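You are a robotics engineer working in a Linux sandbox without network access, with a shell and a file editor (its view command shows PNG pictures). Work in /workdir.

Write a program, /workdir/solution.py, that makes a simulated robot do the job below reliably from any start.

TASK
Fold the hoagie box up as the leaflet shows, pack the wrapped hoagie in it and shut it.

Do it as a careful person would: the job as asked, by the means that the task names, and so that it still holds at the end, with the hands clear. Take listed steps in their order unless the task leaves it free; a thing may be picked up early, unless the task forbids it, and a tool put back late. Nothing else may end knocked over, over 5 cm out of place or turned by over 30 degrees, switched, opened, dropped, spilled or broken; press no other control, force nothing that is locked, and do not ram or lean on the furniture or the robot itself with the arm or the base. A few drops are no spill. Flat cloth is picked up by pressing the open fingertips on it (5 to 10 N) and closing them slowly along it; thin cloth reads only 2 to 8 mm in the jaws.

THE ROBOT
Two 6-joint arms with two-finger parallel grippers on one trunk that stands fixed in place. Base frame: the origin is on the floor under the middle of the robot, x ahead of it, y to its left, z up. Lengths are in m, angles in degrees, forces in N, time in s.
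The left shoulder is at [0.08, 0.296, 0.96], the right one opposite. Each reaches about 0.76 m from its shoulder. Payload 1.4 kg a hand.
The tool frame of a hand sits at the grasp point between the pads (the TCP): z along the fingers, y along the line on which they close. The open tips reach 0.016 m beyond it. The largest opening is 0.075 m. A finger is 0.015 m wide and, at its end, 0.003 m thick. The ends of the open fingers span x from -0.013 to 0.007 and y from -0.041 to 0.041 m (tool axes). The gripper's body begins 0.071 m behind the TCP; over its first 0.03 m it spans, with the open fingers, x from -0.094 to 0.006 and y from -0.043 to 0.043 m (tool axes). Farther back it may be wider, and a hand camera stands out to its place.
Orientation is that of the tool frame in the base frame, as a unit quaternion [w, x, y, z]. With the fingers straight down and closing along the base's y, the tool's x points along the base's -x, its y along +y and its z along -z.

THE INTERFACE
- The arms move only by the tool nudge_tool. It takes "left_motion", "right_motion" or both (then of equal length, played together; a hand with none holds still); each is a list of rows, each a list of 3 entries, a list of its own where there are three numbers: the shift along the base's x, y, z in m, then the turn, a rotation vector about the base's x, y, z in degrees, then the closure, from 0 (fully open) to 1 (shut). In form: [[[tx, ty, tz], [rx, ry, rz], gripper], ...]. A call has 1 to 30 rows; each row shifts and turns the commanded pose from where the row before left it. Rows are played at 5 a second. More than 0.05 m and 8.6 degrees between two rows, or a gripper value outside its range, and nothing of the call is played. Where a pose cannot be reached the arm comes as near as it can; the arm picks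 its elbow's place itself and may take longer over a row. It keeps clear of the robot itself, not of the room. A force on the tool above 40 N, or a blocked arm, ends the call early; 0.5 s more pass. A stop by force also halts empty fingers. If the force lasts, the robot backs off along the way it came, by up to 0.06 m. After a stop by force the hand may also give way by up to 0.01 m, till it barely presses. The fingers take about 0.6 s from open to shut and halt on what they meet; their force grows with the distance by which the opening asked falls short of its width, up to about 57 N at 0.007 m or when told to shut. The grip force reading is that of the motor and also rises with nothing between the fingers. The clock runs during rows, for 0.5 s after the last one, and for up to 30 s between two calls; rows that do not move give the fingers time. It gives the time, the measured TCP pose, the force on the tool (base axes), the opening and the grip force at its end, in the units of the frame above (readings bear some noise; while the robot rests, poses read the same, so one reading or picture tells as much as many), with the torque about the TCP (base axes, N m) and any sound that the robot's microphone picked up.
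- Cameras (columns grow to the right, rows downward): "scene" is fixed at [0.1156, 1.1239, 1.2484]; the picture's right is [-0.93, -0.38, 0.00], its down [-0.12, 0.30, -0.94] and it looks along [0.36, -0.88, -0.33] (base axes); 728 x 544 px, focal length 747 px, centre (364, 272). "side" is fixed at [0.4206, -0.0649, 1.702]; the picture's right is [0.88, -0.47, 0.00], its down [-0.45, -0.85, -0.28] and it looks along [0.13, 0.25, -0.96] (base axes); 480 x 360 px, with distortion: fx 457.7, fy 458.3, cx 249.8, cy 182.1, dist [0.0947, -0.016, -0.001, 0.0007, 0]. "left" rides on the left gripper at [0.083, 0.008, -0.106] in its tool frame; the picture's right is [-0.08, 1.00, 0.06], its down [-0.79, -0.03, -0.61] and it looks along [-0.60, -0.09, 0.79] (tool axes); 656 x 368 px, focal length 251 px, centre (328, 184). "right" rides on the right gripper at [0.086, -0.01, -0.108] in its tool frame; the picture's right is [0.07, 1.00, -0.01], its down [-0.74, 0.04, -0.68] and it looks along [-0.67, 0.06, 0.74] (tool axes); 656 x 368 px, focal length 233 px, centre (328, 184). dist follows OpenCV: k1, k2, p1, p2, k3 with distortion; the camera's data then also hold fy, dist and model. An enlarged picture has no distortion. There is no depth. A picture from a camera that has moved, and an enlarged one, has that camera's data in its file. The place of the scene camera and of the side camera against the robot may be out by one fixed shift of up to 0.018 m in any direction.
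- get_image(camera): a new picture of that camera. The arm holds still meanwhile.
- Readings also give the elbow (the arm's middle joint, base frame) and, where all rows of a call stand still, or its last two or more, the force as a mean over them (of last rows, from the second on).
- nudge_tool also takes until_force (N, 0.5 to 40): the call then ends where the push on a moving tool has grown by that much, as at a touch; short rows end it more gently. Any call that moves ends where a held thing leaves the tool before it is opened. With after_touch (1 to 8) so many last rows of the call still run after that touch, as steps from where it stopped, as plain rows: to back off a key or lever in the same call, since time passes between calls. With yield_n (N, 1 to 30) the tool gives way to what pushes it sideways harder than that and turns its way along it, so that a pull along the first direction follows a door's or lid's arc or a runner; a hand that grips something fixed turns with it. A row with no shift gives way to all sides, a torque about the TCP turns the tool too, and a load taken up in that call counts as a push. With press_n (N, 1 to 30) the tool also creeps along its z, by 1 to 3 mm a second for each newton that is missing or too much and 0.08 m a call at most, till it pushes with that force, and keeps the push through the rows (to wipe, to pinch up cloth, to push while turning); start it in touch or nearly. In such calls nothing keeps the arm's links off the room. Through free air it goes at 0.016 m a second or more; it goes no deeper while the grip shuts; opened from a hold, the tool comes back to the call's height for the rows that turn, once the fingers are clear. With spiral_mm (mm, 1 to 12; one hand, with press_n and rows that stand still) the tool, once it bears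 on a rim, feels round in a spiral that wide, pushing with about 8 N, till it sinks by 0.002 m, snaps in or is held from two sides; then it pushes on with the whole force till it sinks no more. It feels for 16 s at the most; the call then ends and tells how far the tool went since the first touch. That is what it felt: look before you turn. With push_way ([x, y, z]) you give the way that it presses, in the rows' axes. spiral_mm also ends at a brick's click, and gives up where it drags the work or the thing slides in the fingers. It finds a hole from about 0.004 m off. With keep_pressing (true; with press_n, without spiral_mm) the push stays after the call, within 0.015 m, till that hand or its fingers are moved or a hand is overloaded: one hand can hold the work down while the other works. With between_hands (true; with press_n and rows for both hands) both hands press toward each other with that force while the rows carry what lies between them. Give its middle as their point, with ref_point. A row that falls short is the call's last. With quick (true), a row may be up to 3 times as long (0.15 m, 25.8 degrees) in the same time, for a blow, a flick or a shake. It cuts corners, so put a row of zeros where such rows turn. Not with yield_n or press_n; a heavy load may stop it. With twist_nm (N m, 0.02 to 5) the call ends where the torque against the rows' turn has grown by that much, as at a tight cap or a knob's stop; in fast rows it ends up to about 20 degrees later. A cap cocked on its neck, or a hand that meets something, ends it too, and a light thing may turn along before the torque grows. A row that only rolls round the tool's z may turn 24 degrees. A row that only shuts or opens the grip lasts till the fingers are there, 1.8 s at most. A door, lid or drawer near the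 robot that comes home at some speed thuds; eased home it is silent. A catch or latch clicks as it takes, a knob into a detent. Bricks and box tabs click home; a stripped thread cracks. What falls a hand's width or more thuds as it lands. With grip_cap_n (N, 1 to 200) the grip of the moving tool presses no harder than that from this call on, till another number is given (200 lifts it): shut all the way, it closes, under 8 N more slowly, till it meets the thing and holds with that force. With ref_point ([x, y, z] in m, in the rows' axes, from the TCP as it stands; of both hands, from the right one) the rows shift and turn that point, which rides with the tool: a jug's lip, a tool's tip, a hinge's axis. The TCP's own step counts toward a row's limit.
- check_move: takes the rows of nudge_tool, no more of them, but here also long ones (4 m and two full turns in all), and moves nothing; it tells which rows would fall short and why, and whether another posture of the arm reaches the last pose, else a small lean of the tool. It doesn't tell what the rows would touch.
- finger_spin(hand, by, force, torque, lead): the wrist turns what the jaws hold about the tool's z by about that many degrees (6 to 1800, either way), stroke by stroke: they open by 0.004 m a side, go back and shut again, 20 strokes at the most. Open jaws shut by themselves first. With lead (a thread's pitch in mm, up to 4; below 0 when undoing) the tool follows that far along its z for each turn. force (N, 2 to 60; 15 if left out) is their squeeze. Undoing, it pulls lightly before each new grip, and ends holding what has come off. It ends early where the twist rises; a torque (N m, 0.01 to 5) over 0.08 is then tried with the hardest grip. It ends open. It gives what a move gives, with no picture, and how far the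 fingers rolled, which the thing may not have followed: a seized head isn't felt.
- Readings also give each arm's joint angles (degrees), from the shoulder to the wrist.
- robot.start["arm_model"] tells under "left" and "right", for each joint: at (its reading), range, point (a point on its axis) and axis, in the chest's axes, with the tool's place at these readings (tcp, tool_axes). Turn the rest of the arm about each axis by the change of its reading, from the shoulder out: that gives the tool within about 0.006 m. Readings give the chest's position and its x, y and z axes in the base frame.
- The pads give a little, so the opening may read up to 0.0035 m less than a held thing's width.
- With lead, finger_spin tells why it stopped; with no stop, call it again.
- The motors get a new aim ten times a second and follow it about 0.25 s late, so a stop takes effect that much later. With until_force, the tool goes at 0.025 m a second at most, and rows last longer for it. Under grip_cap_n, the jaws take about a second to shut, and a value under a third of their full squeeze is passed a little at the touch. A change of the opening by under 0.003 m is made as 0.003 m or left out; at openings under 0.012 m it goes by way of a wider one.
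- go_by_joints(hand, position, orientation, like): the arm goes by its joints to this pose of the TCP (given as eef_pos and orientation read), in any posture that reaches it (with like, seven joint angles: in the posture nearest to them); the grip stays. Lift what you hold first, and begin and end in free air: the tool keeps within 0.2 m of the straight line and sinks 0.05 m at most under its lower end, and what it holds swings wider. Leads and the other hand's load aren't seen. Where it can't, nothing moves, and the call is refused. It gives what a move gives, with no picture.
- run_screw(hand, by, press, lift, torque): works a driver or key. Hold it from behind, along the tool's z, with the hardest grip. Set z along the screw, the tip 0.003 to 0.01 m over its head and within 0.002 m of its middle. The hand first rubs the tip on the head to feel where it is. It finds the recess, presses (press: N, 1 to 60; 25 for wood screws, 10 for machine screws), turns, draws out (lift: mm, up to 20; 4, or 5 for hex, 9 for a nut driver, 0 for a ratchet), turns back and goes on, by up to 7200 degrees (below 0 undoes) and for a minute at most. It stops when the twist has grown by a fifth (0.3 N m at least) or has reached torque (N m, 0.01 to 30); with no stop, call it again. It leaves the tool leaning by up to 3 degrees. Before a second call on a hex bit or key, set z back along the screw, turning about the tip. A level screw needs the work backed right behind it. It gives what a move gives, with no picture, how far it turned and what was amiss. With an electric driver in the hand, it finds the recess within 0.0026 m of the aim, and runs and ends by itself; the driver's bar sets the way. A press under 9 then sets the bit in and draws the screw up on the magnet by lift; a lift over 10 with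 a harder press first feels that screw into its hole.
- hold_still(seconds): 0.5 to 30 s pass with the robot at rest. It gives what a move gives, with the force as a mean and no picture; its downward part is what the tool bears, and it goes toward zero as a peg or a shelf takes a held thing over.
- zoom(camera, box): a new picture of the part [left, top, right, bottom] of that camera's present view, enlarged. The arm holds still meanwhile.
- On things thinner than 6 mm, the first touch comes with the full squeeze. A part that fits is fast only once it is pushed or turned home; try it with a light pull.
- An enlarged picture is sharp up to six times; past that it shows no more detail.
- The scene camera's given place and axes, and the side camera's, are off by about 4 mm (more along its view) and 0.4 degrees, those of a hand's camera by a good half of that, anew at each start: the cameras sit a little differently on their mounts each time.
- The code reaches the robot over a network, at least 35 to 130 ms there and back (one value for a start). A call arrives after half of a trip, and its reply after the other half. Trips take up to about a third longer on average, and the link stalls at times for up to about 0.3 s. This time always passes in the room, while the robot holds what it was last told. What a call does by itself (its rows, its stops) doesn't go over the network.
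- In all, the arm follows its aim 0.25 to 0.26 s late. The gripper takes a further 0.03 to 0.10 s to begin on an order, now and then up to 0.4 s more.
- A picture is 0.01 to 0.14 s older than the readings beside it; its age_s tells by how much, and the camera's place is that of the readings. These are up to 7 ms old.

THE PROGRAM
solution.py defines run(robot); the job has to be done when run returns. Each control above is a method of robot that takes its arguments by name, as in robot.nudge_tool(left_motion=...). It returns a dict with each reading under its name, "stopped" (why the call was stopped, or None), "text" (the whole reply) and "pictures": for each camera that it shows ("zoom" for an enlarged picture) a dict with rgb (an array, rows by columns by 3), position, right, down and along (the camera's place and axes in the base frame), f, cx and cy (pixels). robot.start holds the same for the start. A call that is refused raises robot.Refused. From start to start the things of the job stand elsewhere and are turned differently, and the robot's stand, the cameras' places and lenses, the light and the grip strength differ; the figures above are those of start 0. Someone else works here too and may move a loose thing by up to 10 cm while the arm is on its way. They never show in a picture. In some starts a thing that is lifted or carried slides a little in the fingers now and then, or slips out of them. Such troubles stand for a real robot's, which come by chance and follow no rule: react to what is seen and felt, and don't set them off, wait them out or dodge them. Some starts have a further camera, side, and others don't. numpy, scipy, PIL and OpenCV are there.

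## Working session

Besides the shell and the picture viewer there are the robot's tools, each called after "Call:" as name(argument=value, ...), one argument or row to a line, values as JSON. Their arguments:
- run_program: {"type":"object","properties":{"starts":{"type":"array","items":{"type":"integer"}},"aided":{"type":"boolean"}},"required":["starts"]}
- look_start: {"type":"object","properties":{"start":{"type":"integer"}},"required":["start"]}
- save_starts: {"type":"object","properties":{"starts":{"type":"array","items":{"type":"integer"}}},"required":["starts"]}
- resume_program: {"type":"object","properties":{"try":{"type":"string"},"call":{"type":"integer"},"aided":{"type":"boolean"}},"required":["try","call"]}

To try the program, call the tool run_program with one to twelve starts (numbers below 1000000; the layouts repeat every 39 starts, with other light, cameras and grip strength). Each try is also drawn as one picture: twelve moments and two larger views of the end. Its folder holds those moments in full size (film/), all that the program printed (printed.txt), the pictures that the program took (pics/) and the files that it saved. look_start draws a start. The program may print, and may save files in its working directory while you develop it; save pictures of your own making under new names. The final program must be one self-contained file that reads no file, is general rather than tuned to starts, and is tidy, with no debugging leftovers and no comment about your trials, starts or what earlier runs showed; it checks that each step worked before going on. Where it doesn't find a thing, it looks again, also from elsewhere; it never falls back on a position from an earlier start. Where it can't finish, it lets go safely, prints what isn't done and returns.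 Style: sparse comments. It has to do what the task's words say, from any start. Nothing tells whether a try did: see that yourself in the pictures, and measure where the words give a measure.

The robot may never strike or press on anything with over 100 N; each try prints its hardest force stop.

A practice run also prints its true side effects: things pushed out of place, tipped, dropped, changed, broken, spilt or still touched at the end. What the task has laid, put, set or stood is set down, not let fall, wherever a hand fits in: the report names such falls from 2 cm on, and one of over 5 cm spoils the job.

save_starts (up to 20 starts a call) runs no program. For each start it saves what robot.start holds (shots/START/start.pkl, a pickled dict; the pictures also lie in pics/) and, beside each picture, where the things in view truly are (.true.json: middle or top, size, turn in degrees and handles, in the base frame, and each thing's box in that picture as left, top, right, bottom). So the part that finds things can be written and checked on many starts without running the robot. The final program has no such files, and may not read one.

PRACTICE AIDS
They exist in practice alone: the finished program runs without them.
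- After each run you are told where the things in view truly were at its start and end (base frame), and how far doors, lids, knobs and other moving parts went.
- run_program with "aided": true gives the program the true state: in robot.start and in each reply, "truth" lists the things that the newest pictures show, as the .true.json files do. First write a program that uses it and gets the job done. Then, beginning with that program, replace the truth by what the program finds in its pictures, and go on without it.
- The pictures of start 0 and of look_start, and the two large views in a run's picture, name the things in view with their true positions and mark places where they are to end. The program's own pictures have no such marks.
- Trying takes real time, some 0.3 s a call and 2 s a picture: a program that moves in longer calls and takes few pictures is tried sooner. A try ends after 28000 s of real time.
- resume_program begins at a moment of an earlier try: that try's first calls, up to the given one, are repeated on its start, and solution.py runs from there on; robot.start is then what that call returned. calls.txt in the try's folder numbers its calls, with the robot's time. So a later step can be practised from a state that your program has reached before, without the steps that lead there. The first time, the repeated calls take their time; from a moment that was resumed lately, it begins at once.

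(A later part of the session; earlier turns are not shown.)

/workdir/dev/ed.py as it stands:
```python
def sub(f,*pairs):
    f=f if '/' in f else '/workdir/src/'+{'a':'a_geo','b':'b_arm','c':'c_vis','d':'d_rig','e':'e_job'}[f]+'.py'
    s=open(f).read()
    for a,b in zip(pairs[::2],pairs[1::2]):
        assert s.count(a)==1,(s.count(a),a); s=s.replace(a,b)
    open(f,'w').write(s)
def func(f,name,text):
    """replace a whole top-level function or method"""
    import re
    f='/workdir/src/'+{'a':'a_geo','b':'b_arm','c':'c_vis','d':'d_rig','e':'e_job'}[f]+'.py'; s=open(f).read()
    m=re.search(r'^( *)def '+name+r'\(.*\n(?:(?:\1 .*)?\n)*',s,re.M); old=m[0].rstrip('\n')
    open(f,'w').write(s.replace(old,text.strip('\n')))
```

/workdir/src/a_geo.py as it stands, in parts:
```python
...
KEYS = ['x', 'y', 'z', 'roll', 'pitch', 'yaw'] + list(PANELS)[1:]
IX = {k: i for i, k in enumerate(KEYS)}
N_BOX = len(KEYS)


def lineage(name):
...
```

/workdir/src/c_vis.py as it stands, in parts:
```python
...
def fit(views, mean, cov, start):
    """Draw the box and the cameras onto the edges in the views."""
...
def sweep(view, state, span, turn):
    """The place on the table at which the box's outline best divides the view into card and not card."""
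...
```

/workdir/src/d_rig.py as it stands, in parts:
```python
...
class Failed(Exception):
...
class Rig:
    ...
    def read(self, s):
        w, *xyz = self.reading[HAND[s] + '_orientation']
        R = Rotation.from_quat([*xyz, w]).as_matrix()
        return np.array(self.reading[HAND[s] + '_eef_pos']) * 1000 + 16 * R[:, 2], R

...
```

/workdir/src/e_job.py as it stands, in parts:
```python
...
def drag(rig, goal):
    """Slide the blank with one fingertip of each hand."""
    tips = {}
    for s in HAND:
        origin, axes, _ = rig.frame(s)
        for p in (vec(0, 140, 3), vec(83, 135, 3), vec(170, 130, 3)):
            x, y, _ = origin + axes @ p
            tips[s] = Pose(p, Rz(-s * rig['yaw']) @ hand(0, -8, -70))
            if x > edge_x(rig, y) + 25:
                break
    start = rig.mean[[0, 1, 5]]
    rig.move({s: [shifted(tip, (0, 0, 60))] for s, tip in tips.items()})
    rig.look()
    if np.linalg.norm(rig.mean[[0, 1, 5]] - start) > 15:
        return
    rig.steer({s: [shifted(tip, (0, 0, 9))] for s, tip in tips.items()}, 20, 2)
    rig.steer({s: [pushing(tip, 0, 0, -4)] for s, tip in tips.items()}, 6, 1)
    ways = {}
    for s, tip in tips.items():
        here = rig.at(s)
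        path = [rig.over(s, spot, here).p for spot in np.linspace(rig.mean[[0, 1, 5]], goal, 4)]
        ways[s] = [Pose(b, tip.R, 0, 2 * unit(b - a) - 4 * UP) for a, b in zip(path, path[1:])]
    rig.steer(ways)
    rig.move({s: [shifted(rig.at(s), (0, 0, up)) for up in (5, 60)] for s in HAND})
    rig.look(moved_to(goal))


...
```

```bash
cd /workdir && python dev/tk.py 091 093 2>&1 | cut -c1-900
```

```text
091_47 -7,48 a39/6 | 22,61 a45/4 | 22,94 a41/3 | 24,114 a41/2 b34/2 g45 | 34,129 a47/5 b34/-0 g40 | 73,121 a32/2 b35/3 g38 u-8
091_51 -7,47 a37/7 | 24,57 a41/5 u-4 | 23,94 a37/1 u-4 | 24,111 a38/1 b34/7 g48 | 43,116 a37/-0 b35/4 g42 u-3 | 75,116 a27/0 b35/4 g37
091_54 -10,51 a40/8 | 22,62 a45/5 | 21,96 a42/3 | 21,115 a41/2 b33/4 g45 | 31,131 a48/5 b34/-0 g40 | 74,123 a29/2 b36/3 g36 u-8
091_57 -6,50 a40/8 | 21,61 a48/5 | 19,98 a45/3 | 19,122 a42/2 b35/4 g44 | 31,130 a48/4 b34/1 g41 u-3 | 75,116 a27/1 b35/4 g37 u-3
091_61 -8,48 a39/7 | 21,60 a48/5 | 21,98 a44/4 | 18,116 a44/2 b32/3 g47 u-3 | 44,116 a36/1 b33/4 g41 u-3 | 71,116 a31/0 b34/4 g38 u-3
091_69 -7,49 a39/7 | 22,60 a40/5 u-6 | 24,97 a35/3 u-6 | 27,111 a34/3 b32/9 g48 u-5 | 34,130 a47/4 b36/1 g41 u-5 | 73,122 a31/1 b37/3 g37 u-15
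091_77 -7,50 a37/7 | 23,62 a47/4 | 21,94 a43/2 | 21,113 a41/2 b32/3 g46 | 42,116 a39/1 b32/2 g42 | 73,110 a29/1 b30/3 g37
093_79 -10,47 a45/5 | 21,62 a48/3 | 20,99 a43/2 | 20,114 a42/2 b31/3 g45 | 36,123 a44/4 b32/0 g40 | 74,112 a29/-0 b32/2 g36 u-7
093_81 -7,48 a39/8 | 23,62 a46/6 | 21,96 a42/3 | 19,116 a43/2 b34/5 g47 | 43,116 a36/1 b33/5 g42 | 74,111 a25/-0 b32/6 g37
093_83 -7,48 a41/6 | 22,61 a47/4 | 21,94 a45/3 | 21,111 a42/2 b32/4 g48 | 34,128 a46/4 b34/0 g40 u-3 | 75,116 a27/0 b34/4 g36 u-12
093_84 -8,48 a42/7 | 22,60 a45/5 | 21,96 a41/3 | 19,116 a43/3 b32/3 g46 u-2 | 42,116 a39/2 b32/3 g42 u-2 | 70,116 a31/1 b32/3 g37 u-2
093_85 -6,49 a39/7 | 22,62 a47/4 u-2 | 19,97 a44/3 u-2 | 20,111 a43/2 b32/4 g48 u-2 | 36,124 a44/3 b33/2 g41 u-2 | 74,115 a28/-0 b34/4 g37 u-5
093_87 -8,49 a39/6 | 19,63 a50/3 | 19,98 a46/2 | 20,116 a43/3 b33/3 g46 | 42,116 a38/1 b34/3 g42 | 69,116 a32/1 b33/2 g38
093_88 -11,47 a49/8 | 19,64 a49/5 | 18,101 a49/4 | 18,116 a45/3 b32/2 g46 u-2 | 41,116 a39/2 b31/2 g41 u-2 | 72,110 a29/1 b29/3 g37
093_89 -8,49 a44/6 | 22,64 a46/6 | 22,97 a41/4 | 19,118 a45/4 b35/3 g48 u-3 | 24,138 a56/4 b40/-1 g39 u-15 | 48,142 a61/0 b52/-1 g37 u-27
093_91 -8,50 a39/7 | 22,64 a47/4 u-2 | 20,96 a44/2 u-2 | 20,110 a43/2 b30/3 g47 u-2 | 31,130 a48/5 b33/-1 g40 u-2 | 72,118 a32/1 b35/3 g37 u-8
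093_92 -7,49 a40/7 | 17,68 a38/4 u-20 | 16,115 a35/3 u-20 | -2,72 a32/-59 b43/1 g49 u-31
093_94 -6,48 a39/7 | 19,66 a36/5 u-18 | 19,109 a33/3 u-18 | 1,122 a60/-7 b37/2 g49 u-23 | 17,134 a62/-3 b43/-1 g42 u-44 | 42,141 a66/-4 b53/-2 g37 u-50
093_95 -7,49 a38/7 | 23,60 a44/6 u-4 | 21,98 a38/4 u-4 | 18,120 a45/4 b33/2 g45 u-5 | 32,131 a48/6 b34/0 g41 u-5 | 76,117 a25/0 b34/5 g36 u-7
```

```bash
cd /workdir && for d in runs/093_start* runs/091_start*; do echo -n "${d#runs/}: "; awk '/^\[13\]/{f=1} f' $d/log.txt | grep -E "draw_lid|tuck_in" | head -3 | sed -E 's/^ *#[0-9]+ [0-9]+s [a-z_]+:[0-9]+//' | tr '\n' '|'; awk '/^\[13\]/{f=1} f' $d/log.txt | grep -E "look_at_lid" | head -3 | sed -E 's/^ *#[0-9]+ [0-9]+s [a-z_]+:[0-9]+//' | tr '\n' '|'; echo; done; cat src/b_arm.py
```

```text
093_start79:     STOP tuck_in:798 stopped in row 3 (right hand): the held thing left the tool; the commanded | L=20 T=99| T=114| x=391 yaw=1 L=74 ERR T+23|
093_start81:     STOP tuck_in:798 stopped in row 5 (right hand): the held thing left the tool; the commanded | L=21 T=96| T=116| L=74 T=111 ERR L-6|
093_start83:     STOP tuck_in:798 stopped in row 3 (right hand): the held thing left the tool; the commanded | L=21 T=94| T=113 ERR x-3 T-4| x=370 L=75 T=116 ERR T+18|
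093_start84:  L=21 T=96| L=19 T=116| L=70 ERR T+6|
093_start85:     STOP tuck_in:798 stopped in row 3 (right hand): the held thing left the tool; the commanded | x=391 L=19 T=97| T=116| L=74 ERR T+15|
093_start87:  L=19 T=98| T=116| L=69 ERR L-5 T-8|
093_start88:     STOP tuck_in:798 stopped in row 1 (right hand): the held thing left the tool; the commanded | L=18 T=101| T=116| L=72 T=110|
093_start89:     STOP tuck_in:798 stopped in row 1 (right hand): the held thing left the tool; the commanded |    STOP tuck_in:798 stopped in row 3 (right hand): the held thing left the tool; the commanded | L=22 T=97| L=18 T=123 ERR T-5| x=358 y=-1 yaw=5 L=48 T=142 ERR T-35|
093_start91:  x=391 L=20 T=96| T=113| x=387 yaw=3 L=72 T=118 ERR T+20|
093_start92:     RAISE tuck_in:804 the tuck flap did not go in behind the front wall|    RAISE tuck_in:804 the tuck flap did not go in behind the front wall|    STOP tuck_in:797 stopped in row 1 (right hand): the held thing left the tool; the commanded | x=387 yaw=7 L=16 T=115 ERR T-5| x=376 L=-2 T=72 ERR y-3| L=2 T=68 L?|
093_start94:     STOP tuck_in:798 stopped in row 2 (right hand): the held thing left the tool; the commanded |    STOP tuck_in:798 stopped in row 1 (right hand): the held thing left the tool; the commanded | x=386 yaw=8 L=19 T=109| x=382 L=1 T=122 lw=94| x=355 y=-1 L=42 T=141 ERR L+32 T-10|
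093_start95:     STOP tuck_in:798 stopped in row 3 (right hand): the held thing left the tool; the commanded | x=396 L=21 T=98| L=18 T=120 ERR L-5 T-7| L=76 T=117 ERR T+17|
091_start47:  L=22 T=94| T=114| x=404 L=73 T=121 ERR L-6|
091_start51:  L=23 T=94| T=113| L=75 T=116 ERR T-7|
091_start54:     STOP tuck_in:796 stopped in row 4 (right hand): the held thing left the tool; the commanded | L=21 T=96| T=115 ERR T-5| x=426 L=74 T=123 ERR L-7|
091_start57:     STOP tuck_in:796 stopped in row 4 (right hand): the held thing left the tool; the commanded | L=19 T=98| T=122| L=75 T=116 ERR L-6 T+10|
091_start61:  L=21 T=98| T=116| L=71 lw=96 ERR y-3 T-10|
091_start68: 
091_start69:     STOP tuck_in:796 stopped in row 4 (right hand): the held thing left the tool; the commanded | x=395 L=24 T=97| T=112| x=387 yaw=7 L=73 T=122 ERR T+25|
091_start77:     STOP tuck_in:796 stopped in row 6 (right hand): the held thing left the tool; the commanded | L=21 T=94| y=-2 T=116| L=73 T=110|


# ---------------------------------------------------------------- the arms
# Poses are those of the fingertips.

STIFFNESS = vec(80, 80, 80, 10, 10, 10) * 1000 / 57.3
FINGER = np.array([(-1, 2, -4, 8), (-4, 3, -15, 11), (-9, 5, -28, 17), (-17, 8, -44, 25),
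                   (-12, 11, -64, 24), (-45, 11, -64, 25), (-78, 11, -72, 22)], float)
PALM = np.array([(x, y, -98, 27) for x in (-12, -45, -78) for y in (-28, 0, 28)]
                + [(-44, 0, -h, 38) for h in (130, 165, 200)]
                + [(10, 0, -128, 16), (35, 0, -128, 16), (87, 0, -120, 32)], float)


def arm_axes(side, tip, R):
    """A point on the axis of each joint, and the axes."""
    z = R[:, 2]
    wrist, foot = tip - 182 * z - 44 * R[:, 0], vec(60, 300 * side, 960)
    out = unit((wrist - foot) * [1, 1, 0])
    n = vec(-out[1], out[0], 0)
    link = unit(z - n * (z @ n))
    shoulder, knuckle = foot + 20 * out, wrist - 74 * link
    span = knuckle - shoulder
    far = np.clip(np.linalg.norm(span), 30, 515)
    rise = np.arctan2(span[2], span @ out) + np.arccos((264 ** 2 + far ** 2 - 252.3 ** 2) / (528 * far))
    elbow = shoulder + 264 * (out * np.cos(rise) + UP * np.sin(rise))
    return np.array([foot, shoulder, elbow, knuckle, wrist, wrist]), np.array([UP, n, n, n, np.cross(n, link), z])


def bent(side, tip, R, angles):
    """The pose after the joints have turned on by these angles."""
    for point, axis, angle in list(zip(*arm_axes(side, tip, R), angles))[::-1]:
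        turn = rot(axis * angle)
        tip, R = point + turn @ (tip - point), turn @ R
    return tip, R


def loaded(side, tip, R, force):
    """The aim at which the soft arm, held at this pose, pushes with this force."""
    points, axes = arm_axes(side, tip, R)
    return bent(side, tip, R, np.cross(axes, tip - points) @ force / STIFFNESS)


def angle_about(axis, a, b):
    return np.degrees(np.arctan2(np.cross(a, b) @ axis, a @ b))


def reachable(side, tip, R):
    """The orientation nearest to R in which the arm gets to the tip."""
    for _ in range(90):
        (_, shoulder, elbow, knuckle, wrist, _), axes = arm_axes(side, tip, R)
        pitch = angle_about(axes[3], knuckle - elbow, wrist - knuckle) - 13.8
        roll = angle_about(axes[5], axes[4], R[:, 0])
        if np.linalg.norm(knuckle - shoulder) > 508 or pitch > 85:
            R = rot(-axes[3]) @ R
        elif pitch < -85:
            R = rot(axes[3]) @ R
        elif abs(roll) > 115:
            R = rot(-np.sign(roll) * axes[5]) @ R
        else:
            break
    return R


def arm_spheres(side, tip, R, gap):
    finger = FINGER + [0, gap / 2, 0, 0]
    hand = np.vstack([finger, finger * [1, -1, 1, 1], PALM])
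    hand[:, :3] = hand[:, :3] @ R.T + tip
    points = arm_axes(side, tip, R)[0]
    links = np.vstack([np.linspace(a, b, n) for a, b, n in zip(points[1:], points[2:], (7, 7, 3))])
    return np.vstack([hand, np.c_[links, np.full(len(links), 50)]])
```

```bash
cd /workdir && cat src/c_vis.py; cat dev/ve.py
```

```text
# ---------------------------------------------------------------- seeing
# A camera's errors: six joint angles, a shift of its foot, a shift and a turn on its mount.

CAMERAS = ('left', 'right', 'scene')
ERRORS = {name: slice(N_BOX + 15 * i, N_BOX + 15 * i + 15) for i, name in enumerate(CAMERAS)}
HAND_SPREAD = vec(1.5, 1.5, 1.5, 3, 3, 3, 10, 10, 10, 2, 2, 2, .25, .25, .25)
FIXED_SPREAD = vec(*[.01] * 6, 10, 10, 10, 4, 4, 6, .4, .4, .4)
HAND_PLAY = vec(.12, .12, .12, .3, .3, .3, .5, .5, .5, *[.01] * 6)
FIXED_PLAY = vec(*[.01] * 6, .7, .7, .7, *[.01] * 6)


class View:
    """One picture, its camera and the spheres that stand for the arms in it."""

    def __init__(self, name, picture, read_poses, errors, spheres):
        self.name, self.rgb = name, np.asarray(picture['rgb'])
        self.f, self.centre = picture['f'], vec(picture['cx'], picture['cy']) - .5
        light = np.log(cv2.GaussianBlur(self.rgb.astype(np.float32), (0, 0), .9) + 6)
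        self.warm = light[..., 0] - light[..., 2]
        self.red = light[..., 0] - light[..., 1]
        self.light = light.mean(-1)
        eye = np.array(picture['position']) * 1000
        axes = Rotation.from_matrix(np.array([picture[k] for k in ('right', 'down', 'along')]).T).as_matrix()
        self.side = {'left': 1, 'right': -1}.get(name, 0)
        self.carrier = tip, R = read_poses[self.side] if self.side else (eye, axes)
        self.mount = (eye - tip) @ R, R.T @ axes
        self.adjust(errors)
        self.spheres, self.radii = (spheres[:, :3] - self.eye) @ self.R, spheres[:, 3]

    def adjust(self, errors):
        """Place the camera, and note how each of its errors would move it further."""
        tip, R = bent(self.side, *self.carrier, errors[:6]) if self.side else self.carrier
        eye = tip + R @ (self.mount[0] + errors[9:12])
        self.eye, self.R = eye + errors[6:9], R @ rot(errors[12:]) @ self.mount[1]
        self.sway = np.zeros((15, 6))
        self.sway[6:9, :3], self.sway[9:12, :3], self.sway[12:, 3:] = np.eye(3), R.T, R.T / 57.3
        if self.side:
            points, axes = arm_axes(self.side, tip, R)
            self.sway[:6] = np.c_[np.cross(axes, eye - points), axes] / 57.3

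    def project(self, points):
        q = (points - self.eye) @ self.R
        return self.centre + self.f * q[..., :2] / np.maximum(q[..., 2:], 1)

    def on_level(self, pixel, z):
        ray = self.R @ vec(*(pixel - self.centre), self.f)
        return self.eye + ray * (z - self.eye[2]) / min(ray[2], -1e-3)

    def within(self, pixels, margin=0):
        return ((pixels >= margin) & (pixels <= vec(*self.light.shape[::-1]) - 1 - margin)).all(-1)

    def shows(self, points):
        ray = (points - self.eye) @ self.R
        outside = (self.spheres ** 2).sum(1) - self.radii ** 2
        along = unit(ray) @ self.spheres.T
        near = np.clip(along, 0, np.linalg.norm(ray, axis=-1, keepdims=True))
        hidden = ((outside > 0) & (outside - 2 * near * along + near ** 2 < 0)).any(-1)
        return ~hidden & self.within(self.project(points), 4)


def pick(image, pixels):
    p = pixels.reshape(len(pixels), -1, 2).astype(np.float32)
    return cv2.remap(image, p, None, cv2.INTER_LINEAR, borderMode=cv2.BORDER_REPLICATE).reshape(pixels.shape[:-1])


class Edges:
    """The marks on the outlines of the panels that a view should show."""

    def __init__(self, view, state, whole=False):
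        self.view, self.state, self.frames = view, state, (frames := panel_frames(state))
        eye, R = view.eye, frames[0][MARK_PANEL]
        at = place(frames, MARK_PANEL, MARK_POINT)
        out, face = np.einsum('nij,nj->ni', R, MARK_OUT), R[:, :, 2]
        along = np.cross(face, out)
        across = unit(np.cross(along, at - eye))
        across *= np.where((across * out).sum(1) < 0, -1, 1)[:, None]
        every = np.arange(len(at))
        met, beyond = cast(frames, eye, at), cast(frames, eye, at + 4 * across)
        met[MARK_PANEL, every] = beyond[MARK_PANEL, every] = np.inf
        other, rim = beyond.argmin(0), np.isinf(beyond.min(0))
        normal = frames[0][other][:, :, 2]
        flush = ~rim & (abs((normal * face).sum(1)) > .9) & (abs(((at - frames[1][other]) * normal).sum(1) - 1.5) < 5)
        keep = ((met.min(0) > 1 - 2.5 / np.linalg.norm(at - eye, axis=1)) & ~flush & (whole or view.shows(at))
                & (np.linalg.norm(np.cross(along, unit(at - eye)), axis=1) > .25))
        self.panel, self.rim, self.outward = MARK_PANEL[keep], rim[keep], across[keep]
        self.at = (at + 1.5 * np.sign((across * face).sum(1))[:, None] * face)[keep]
        self.pixels = view.project(self.at)
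        step = view.project(self.at + along[keep]) - self.pixels
        self.along, self.weight = unit(step), np.minimum(np.linalg.norm(step, axis=1) * 1.4, 1)
        self.across = self.along[:, ::-1] * [1, -1]
        scale = ((view.project(self.at + self.outward) - self.pixels) * self.across).sum(1)
        self.across, self.scale = self.across * np.sign(scale)[:, None], abs(scale)

    def slopes(self):
        """How the marks move across their edges, in pixels, with the box's state and the camera's errors."""
        (R, t), g = self.frames, self.outward * self.scale[:, None]
        axes = np.vstack([R[0, :, 0], Rz(self.state[5])[:, 1], UP, np.einsum('kij,kj->ki', R, CREASE_AXIS)[1:]])
        pivots = np.vstack([t[[0, 0, 0]], place(self.frames, slice(None), CREASE_POINT)[1:]])
        turns = (np.cross(self.at, g) @ axes.T - g @ np.cross(axes, pivots).T) / 57.3
        turns[:, 3:] *= CARRIED[self.panel]
        return np.c_[g, turns], -np.c_[g, np.cross(self.at - self.view.eye, g)] @ self.view.sway.T

    def search(self, reach):
        """How far across each mark the picture's edge lies, and how sure that is."""
        n = int(2.5 * np.max(reach)) + 3
        d = np.arange(-n, n + 1.)
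        grid = (self.pixels[:, None, None] + d[:, None, None] * self.across[:, None, None]
                + vec(-2, 0, 2)[:, None] * self.along[:, None, None])
        warm, light = (np.gradient(pick(im, grid).mean(-1), axis=1) for im in (self.view.warm, self.view.light))
        edge = np.where(self.rim[:, None], np.maximum(-warm, 0) / .06, abs(light) / .035)
        before, after = np.roll(edge, 1, 1), np.roll(edge, -1, 1)
        spot = d + np.clip((before - after) / (2 * np.minimum(before - 2 * edge + after, -1e-6)), -.5, .5)
        pull = ((edge >= before) & (edge > after)) * edge ** 4 / (1 + edge ** 4)
        pull *= np.exp(-.5 * (spot / reach[:, None]) ** 2)
        return (pull * spot).sum(1) / (pull.sum(1) + 1e-9), pull.max(1)


def missing_card(view, state):
    """On how many of the box's square centimetres the view shows no card, and how many it should show."""
    frames = panel_frames(state)
    dots = place(frames, DOT_PANEL, GRID[DOT])
    area = abs((unit(dots - view.eye) * frames[0][DOT_PANEL, :, 2]).sum(1)) * view.shows(dots)
    grey = pick(view.warm, view.project(dots)) < np.percentile(view.warm[::4, ::4], 8) + .18
    return vec(area @ grey, area.sum())


Fit = namedtuple('Fit', 'mean cov merit edges_found card_missing')


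def fit(views, mean, cov, start):
    """Draw the box and the cameras onto the edges in the views."""
    n = len(mean)
    cov = block_diag(cov, *(np.diag((HAND_PLAY if v.side else FIXED_PLAY) ** 2) for v in views))
    prior, (mean, x) = np.linalg.inv(cov), (np.r_[a, np.zeros(len(cov) - n)] for a in (mean, start))
    for share in (1, 1, .7, .5, .35, .25, .15, .08, 0, 0):
        H, g, found, sought = prior.copy(), prior @ (mean - x), 0, 20
        for i, view in enumerate(views):
            own = slice(n + 15 * i, n + 15 * i + 15)
            view.adjust(x[ERRORS[view.name]] + x[own])
            edges = Edges(view, x[:N_BOX])
            if len(edges.at):
                box, camera = edges.slopes()
                J, ix = np.c_[box, camera, camera], np.r_[:N_BOX, ERRORS[view.name], own]
                spread = np.sqrt(((J @ cov[np.ix_(ix, ix)]) * J).sum(1))
                reach = np.hypot(share * np.minimum(spread, 16 * np.maximum(edges.scale, 1)), np.hypot(1.2, edges.scale))
                offset, sure = edges.search(reach)
                weight = sure * edges.weight / reach ** 2
                H[np.ix_(ix, ix)] += J.T @ (J * weight[:, None])
                g[ix] += J.T @ (weight * offset)
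                found, sought = found + sure @ edges.weight, sought + edges.weight.sum()
        x = x + np.linalg.solve(H, g)
    grey, area = sum(missing_card(view, x[:N_BOX]) for view in views)
    return Fit(x[:n], np.linalg.inv(H)[:n, :n], found - sought / 2 - 2 * grey, found / sought, grey / (area + 1))


def sweep(view, state, span, turn):
    """The place on the table at which the box's outline best divides the view into card and not card."""
    edges = Edges(view, state, whole=True)
    at, out = edges.at[edges.rim][::2] - state[:3], edges.outward[edges.rim][::2]
    if len(at) < 10:
        return state, 0
    out = out * (3 / np.minimum(edges.scale[edges.rim][::2], .4))[:, None]
    warm, steps, best = cv2.GaussianBlur(view.warm, (0, 0), 2), np.arange(-span, span + 1, 7.), (state, 0)
    shifts = np.stack(np.meshgrid(steps, steps, 0), -1).reshape(-1, 1, 3) + state[:3]
    for yaw in np.arange(-turn, turn + 1, 3):
        inner, outer = (view.project(shifts + (at + k * out) @ Rz(yaw).T) for k in (-1, 1))
        score = (np.clip((pick(warm, inner) - pick(warm, outer)) / .3, -1, 1) * view.within(inner)).mean(1)
        if score.max() > best[1]:
            best = np.r_[shifts[score.argmax(), 0], state[3:5], state[5] + yaw, state[6:]], score.max()
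    return best


def table_edge(views, state):
    """The table's front edge, as its x at y = 0 and its turn."""
    xs, ys = np.arange(120, 480.), np.arange(-300, 600., 8)
    grid = np.stack(np.meshgrid(xs, ys, state[2]), -1)[:, :, 0]
    votes = np.zeros(grid.shape[:2])
    for view in views:
        coarse = grid[:, 2::4].reshape(-1, 3)
        bare = view.shows(coarse) & np.isinf(cast(panel_frames(state), view.eye, coarse).min(0))
        bare = cv2.erode(bare.reshape(len(ys), -1).astype(np.uint8), np.ones((3, 7))).repeat(4, 1)
        colour = np.stack([pick(im, view.project(grid)) for im in (view.light, view.warm)])
        across, inside = (np.linalg.norm(np.roll(colour, a, 2) - np.roll(colour, b, 2), axis=0)
                          for a, b in ((-1, 1), (-5, -16)))
        votes += bare * across / (across + .2) / (1 + (inside / .08) ** 2)
    lines = [(x, turn) for x in np.arange(150, 440.) for turn in np.arange(-15, 15, .25)]
    x, turn = np.array(lines).T[..., None]
    columns = np.clip(np.round(x - ys * np.tan(np.radians(turn)) - xs[0]), 0, len(xs) - 20).astype(int)
    score = (votes[np.arange(len(ys)), columns] * (columns > 0)).sum(1)
    return lines[score.argmax()] if score.max() > 5 else None


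def wrapper_points():
    x, a = (g.ravel() for g in np.meshgrid(np.linspace(-78, 78, 27), np.arange(0, 360, 20)))
    c, s = cs(a + x * 7)
    return np.c_[x, 27 * np.sign(c) * abs(c) ** .7, 22 * np.sign(s) * abs(s) ** .7], np.c_[0 * x, c, s]


WRAPPER, WRAPPER_OUT = wrapper_points()


def chequered(view, z, table):
    """Where the view shows red and white checks of the size that the wrapper's have at height z."""
    grey, light = (np.percentile(pick(im, table[view.within(table)]), 35) for im in (view.red, view.light))
    rows, columns = np.indices(view.red.shape)
    sink = -np.dstack([columns - view.centre[0], rows - view.centre[1], 0 * rows + view.f]) @ view.R[2]
    check, mask = 15 * sink / max(view.eye[2] - z, 60), np.zeros(rows.shape, np.uint8)
    for cell in (7, 11, 17, 25, 37):
        square = np.ones((cell, cell), np.uint8)
        red, pale, white = (cv2.morphologyEx(im, op, square) for im, op in (
            (view.red, cv2.MORPH_CLOSE), (view.red, cv2.MORPH_OPEN), (view.light, cv2.MORPH_CLOSE)))
        found = (red > grey + .22) & (red > pale + .12) & (white > light - .55)
        mask |= cv2.morphologyEx(found.astype(np.uint8), cv2.MORPH_OPEN, square) & (cell < 2.2 * check)
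    return mask


def find_hoagie(views, box, z):
    """The x, y and yaw of the hoagie, whose middle is at height z."""
    frames, masks, seeds = panel_frames(box), [], []
    table = np.stack(np.meshgrid(np.arange(350, 750, 20), np.arange(-350, 450, 20), box[2]), -1).reshape(-1, 3)
    views = [v for v in views if v.within(v.project(table)).sum() > 20]
    for view in views:
        mask = chequered(view, z + 22, view.project(table))
        masks.append(cv2.GaussianBlur(mask.astype(np.float32), (0, 0), 3) - .45)
        seeds += [view.on_level(c, z) for c in cv2.connectedComponentsWithStats(mask)[3][1:]]

    def misfit(spot):
        R, total = Rz(spot[2]), 0
        points = WRAPPER @ R.T + vec(*spot[:2], z)
        for view, mask in zip(views, masks):
            facing = np.maximum((unit(view.eye - points) * (WRAPPER_OUT @ R.T)).sum(1), 0)
            seen = view.shows(points) & (cast(frames, view.eye, points).min(0) > 1)
            total += (facing * seen) @ pick(mask, view.project(points)) / facing.sum()
        return -total

    seeds = [vec(x, y, yaw) for x, y, _ in seeds if 150 < x < 900 and abs(y) < 550 for yaw in range(0, 180, 20)]
    if not seeds:
        return None
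    best = min(seeds, key=misfit)
    for size in (15, -10, 5):
        options = {'initial_simplex': np.vstack([best, best + size * np.eye(3)]), 'xatol': .3, 'fatol': 1}
        best = minimize(misfit, best, method='Nelder-Mead', options=options).x
    return best if misfit(best) < -.15 else None
"""ve.py RUN.. : errors of the present tracker on recorded looks"""
import sys; A=sys.argv[1:]; sys.argv=sys.argv[:1]; sys.path.insert(0,'/workdir/dev')
import os; os.environ['OMP_NUM_THREADS']=os.environ['OPENBLAS_NUM_THREADS']='1'
from lk import *
import lk, time, collections, multiprocessing as mp
cv2.setNumThreads(1); K=float(os.environ.get('K',1.5)); F=[]; _fit=lk.fit
def spy(*a): F.append(_fit(*a)); return F[-1]
lk.fit=spy
def one(run):
    run,*only=run.split(':'); out=[]
    for i,r in enumerate(looks(run)):
        if r['kind']!='box' or r['truth'] is None or only and str(i) not in only: continue
        rig=Rig.__new__(Rig); rig.views=[unpack(p,r['mean']) for p in r['views']]; rig.mean=r['before'].copy(); rig.flat=r['flat']; rig.table=r['table']; F.clear()
        try: rig.settle(r.get('priors') or [(r['mean'],r['cov'])]); o=''
        except Failed: o='LOST '
        e=rig.mean[:N_BOX]-r['truth']; e[r.get('unknown',[])]=0; ag=min(F,key=lambda f:abs(f.mean-rig.mean)[:N_BOX].sum())
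        o+=' '.join(f'{n}{t:.0f}{v:+.0f}' for n,v,t,lim in zip(SHORT,e,r['truth'],[2.5,2.5,2.5,1.5,2,1.5]+[4]*4+[7]*12) if abs(v)>lim*K)
        if o or len(F)>5: out.append(f"{run}#{i} {r['where'].split(':')[0]} {ag[3]:.2f}/{ag[4]:.2f}/{len(F)} {o}")
    return out
A=[d.split('/')[-2].replace('_start','_') for a in A if '_' not in a for d in sorted(glob.glob(f'/workdir/runs/{a}*/looks.pkl'))]+[a for a in A if '_' in a]
t0=time.time()
for o in mp.Pool(2).imap(one,A): print(*o,sep='\n',end='\n'*bool(o))
print(int(time.time()-t0),'s')
```

```bash
cd /workdir && cp src/e_job.py dev/e_job_093.py && cp src/d_rig.py dev/d_rig_093.py && for r in 89 94 92; do echo == $r; awk '/^\[13\]/{f=1} f' runs/093_start$r/log.txt | grep -v STOP | cut -c1-110 | sed -E 's/ [0-9]+s look_at_lid:[0-9]+//' | tr '\n' '|' | tr -s ' '; echo; done
```

```text
== 89
[13] shutting the lid| #68 L=22 T=97| #69 L=18 T=123 ERR T-5| #70 x=358 y=-1 yaw=5 L=48 T=142 ERR T-35| #71 x=349 y=-22 yaw=10 L=24 T=85 L?| #72 y=-9 T=90| #73 x=325 y=-4 L=11 T=128 ERR L+26 T+9| #74 x=289 yaw=14 L=38 T=142 ERR y+4 L+23 T-23| RAISE push_lid_down:812 stopped in row 23 (right hand): the arm was blocked (arm near the robo| #75 740s perform:878 x=268 L=20 T=119 ERR x+3 y-3 yaw-2 L+52| SHORT shut_lid:832 left 6 (row 6: the arm would meet the robot's body; short by 0.018 m and 4.0 degrees)| RAISE look_at_lid:753 the box was lost from sight| #76 x=236 y=13 z=-24 roll=-4 pit=-36 yaw=2 L=5 T=89 ERR x+35 y-22 z+24 roll+4 pit+37 ya| RAISE perform:878 the box was lost from sight| #77 784s perform:878 T=116 ERR x+35 y-22 z+24 roll+4 pit+37 yaw+10 L+66|FAILED [13] the box was lost from sight 784s|
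== 94
[13] shutting the lid| #63 x=386 yaw=8 L=19 T=109| #64 x=382 L=1 T=122 lw=94| #65 x=355 y=-1 L=42 T=141 ERR L+32 T-10| #66 x=327 y=-47 yaw=19 L=22 T=84 ERR L+66| SHORT shut_lid:832 left 4 (row 4: the arm would meet the robot's body; short by 0.009 m and 3.0 degrees)| #67 x=312 y=81 yaw=2 ERR y-14 B+4 L+66|ALL DONE 706s|
== 92
[13] shutting the lid| #65 x=387 yaw=7 L=16 T=115 ERR T-5| #66 x=376 L=-2 T=72 ERR y-3| #67 L=2 T=68 L?| #69 L?| #71 L?| #72 x=373| #73 L?| RAISE tuck_in:804 the tuck flap did not go in behind the front wall| #76 L=5 L?| #78 L?| #80 L?| #81 L=15 T=101| #82 x=366 L=2| #83 L=45 T=107| #84 x=358 yaw=10 B=92 L=24 T=68 L?| RAISE tuck_in:804 the tuck flap did not go in behind the front wall| #86 ERR y-3| #87 L?| #88 L=33 T=99| #89 L=37 T=120 ERR T-5| #90 x=354 y=6 L=69 T=124 ERR T-15 rw-7| #91 x=346 y=3 yaw=14 L=91 T=89 ERR L-9 T+17 rw-7| #92 ERR L-5 rw-8|ALL DONE 996s|
```

```bash
cd /workdir && python dev/ve.py 093_89:68:69:70:71:72:73:74:75 093_94:63:64:65:66:67 093_92:89:90:91:92 && python - <<'E'
import sys; sys.path.insert(0,'dev')
from ed import *
func('d','settle','''
    def likeliest(self, priors, elsewhere=None):
        fits = []
        for mean, cov in priors:
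            mean = mean.copy()
            if elsewhere is not None:
                mean[SPOT] = elsewhere[SPOT]
            fits.append(fit(self.views, mean, cov, mean))
        return max(fits, key=lambda f: f.merit + 5 * (f is fits[0]))

    def settle(self, priors):
        """Take the outcome that fits best. The step may also have done less or nothing, or the box may have moved."""
        hoped, spread = priors[0]
        if (abs(hoped - self.mean) > 1.5 * np.sqrt(np.diag(spread)) + 3).any():
            priors = priors + [((hoped + self.mean) / 2, spread), (self.mean, spread)]
        best = self.likeliest(priors)
        for view, (mean, _) in product(self.views[::-1], priors[:1] + priors[1:][-1:]):
            if best.edges_found < .38 or best.card_missing > .13:
                moved = self.likeliest(priors, sweep(view, mean[:N_BOX], 210, 45)[0])
                if moved.edges_found > .38 and moved.merit > best.merit:
                    best = moved
        if np.linalg.norm((best.mean - hoped)[SPOT] * (1, 1, 2)) > 12:
            best = max(best, self.likeliest(priors, best.mean), key=lambda f: f.merit)
        if best.edges_found < .12 or best.card_missing > .2:
            raise Failed('the box was lost from sight')
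        if self.flat:
            self.mean, self.cov, self.table = best.mean, best.cov, best.mean[2]
        else:
            self.mean[:N_BOX] = best.mean[:N_BOX]
''')
sub('a','N_BOX = len(KEYS)\n','N_BOX = len(KEYS)\nSPOT = [0, 1, 5]\n')
for f in ('src/d_rig.py','src/e_job.py'):
    s=open(f).read().replace('mean[[0, 1, 5]]','mean[SPOT]'); open(f,'w').write(s)
E
echo; python dev/ve.py 093_89:68:69:70:71:72:73:74:75 093_94:63:64:65:66:67 093_92:89:90:91:92
```

```text
093_89#68 look_at_lid 0.68/0.04/23 
093_89#69 look_at_lid 0.69/0.04/23 
093_89#70 look_at_lid 0.64/0.05/23 T142-35
093_89#71 look_at_lid 0.69/0.04/23 
093_89#72 look_at_lid 0.62/0.04/23 
093_89#73 look_at_lid 0.42/0.05/23 L11+24
093_89#74 look_at_lid 0.38/0.04/24 y-3+5 L38+23 T142-22
093_89#75 perform 0.41/0.02/1 L20+52
093_94#63 look_at_lid 0.69/0.03/23 
093_94#64 look_at_lid 0.67/0.06/21 
093_94#65 look_at_lid 0.47/0.05/24 L42+32 T141-11
093_94#66 look_at_lid 0.50/0.07/24 L22+66
093_94#67 look_at_lid 0.52/0.04/22 y81-13 L20+66
093_92#89 look_at_lid 0.58/0.00/21 
093_92#90 look_at_lid 0.66/0.01/23 T124-15
093_92#91 look_at_lid 0.67/0.00/23 L91-9
093_92#92 look_at_lid 0.65/0.00/23 
39 s

093_89#68 look_at_lid 0.68/0.04/23 
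093_89#69 look_at_lid 0.69/0.04/23 
093_89#70 look_at_lid 0.63/0.05/46 T142-25
093_89#71 look_at_lid 0.71/0.05/46 
093_89#72 look_at_lid 0.62/0.04/46 
093_89#73 look_at_lid 0.56/0.05/46 T128-9
093_89#74 look_at_lid 0.51/0.04/69 y-3+5 T142-106
093_89#75 perform 0.47/0.02/2 L20+53
093_94#63 look_at_lid 0.70/0.03/46 
093_94#64 look_at_lid 0.67/0.06/21 
093_94#65 look_at_lid 0.61/0.04/69 T141-42
093_94#66 look_at_lid 0.68/0.05/69 
093_94#67 look_at_lid 0.62/0.03/63 
093_92#89 look_at_lid 0.58/0.00/21 
093_92#90 look_at_lid 0.66/0.01/23 T124-15
093_92#91 look_at_lid 0.67/0.00/23 L91-9
093_92#92 look_at_lid 0.65/0.00/23 
65 s
```

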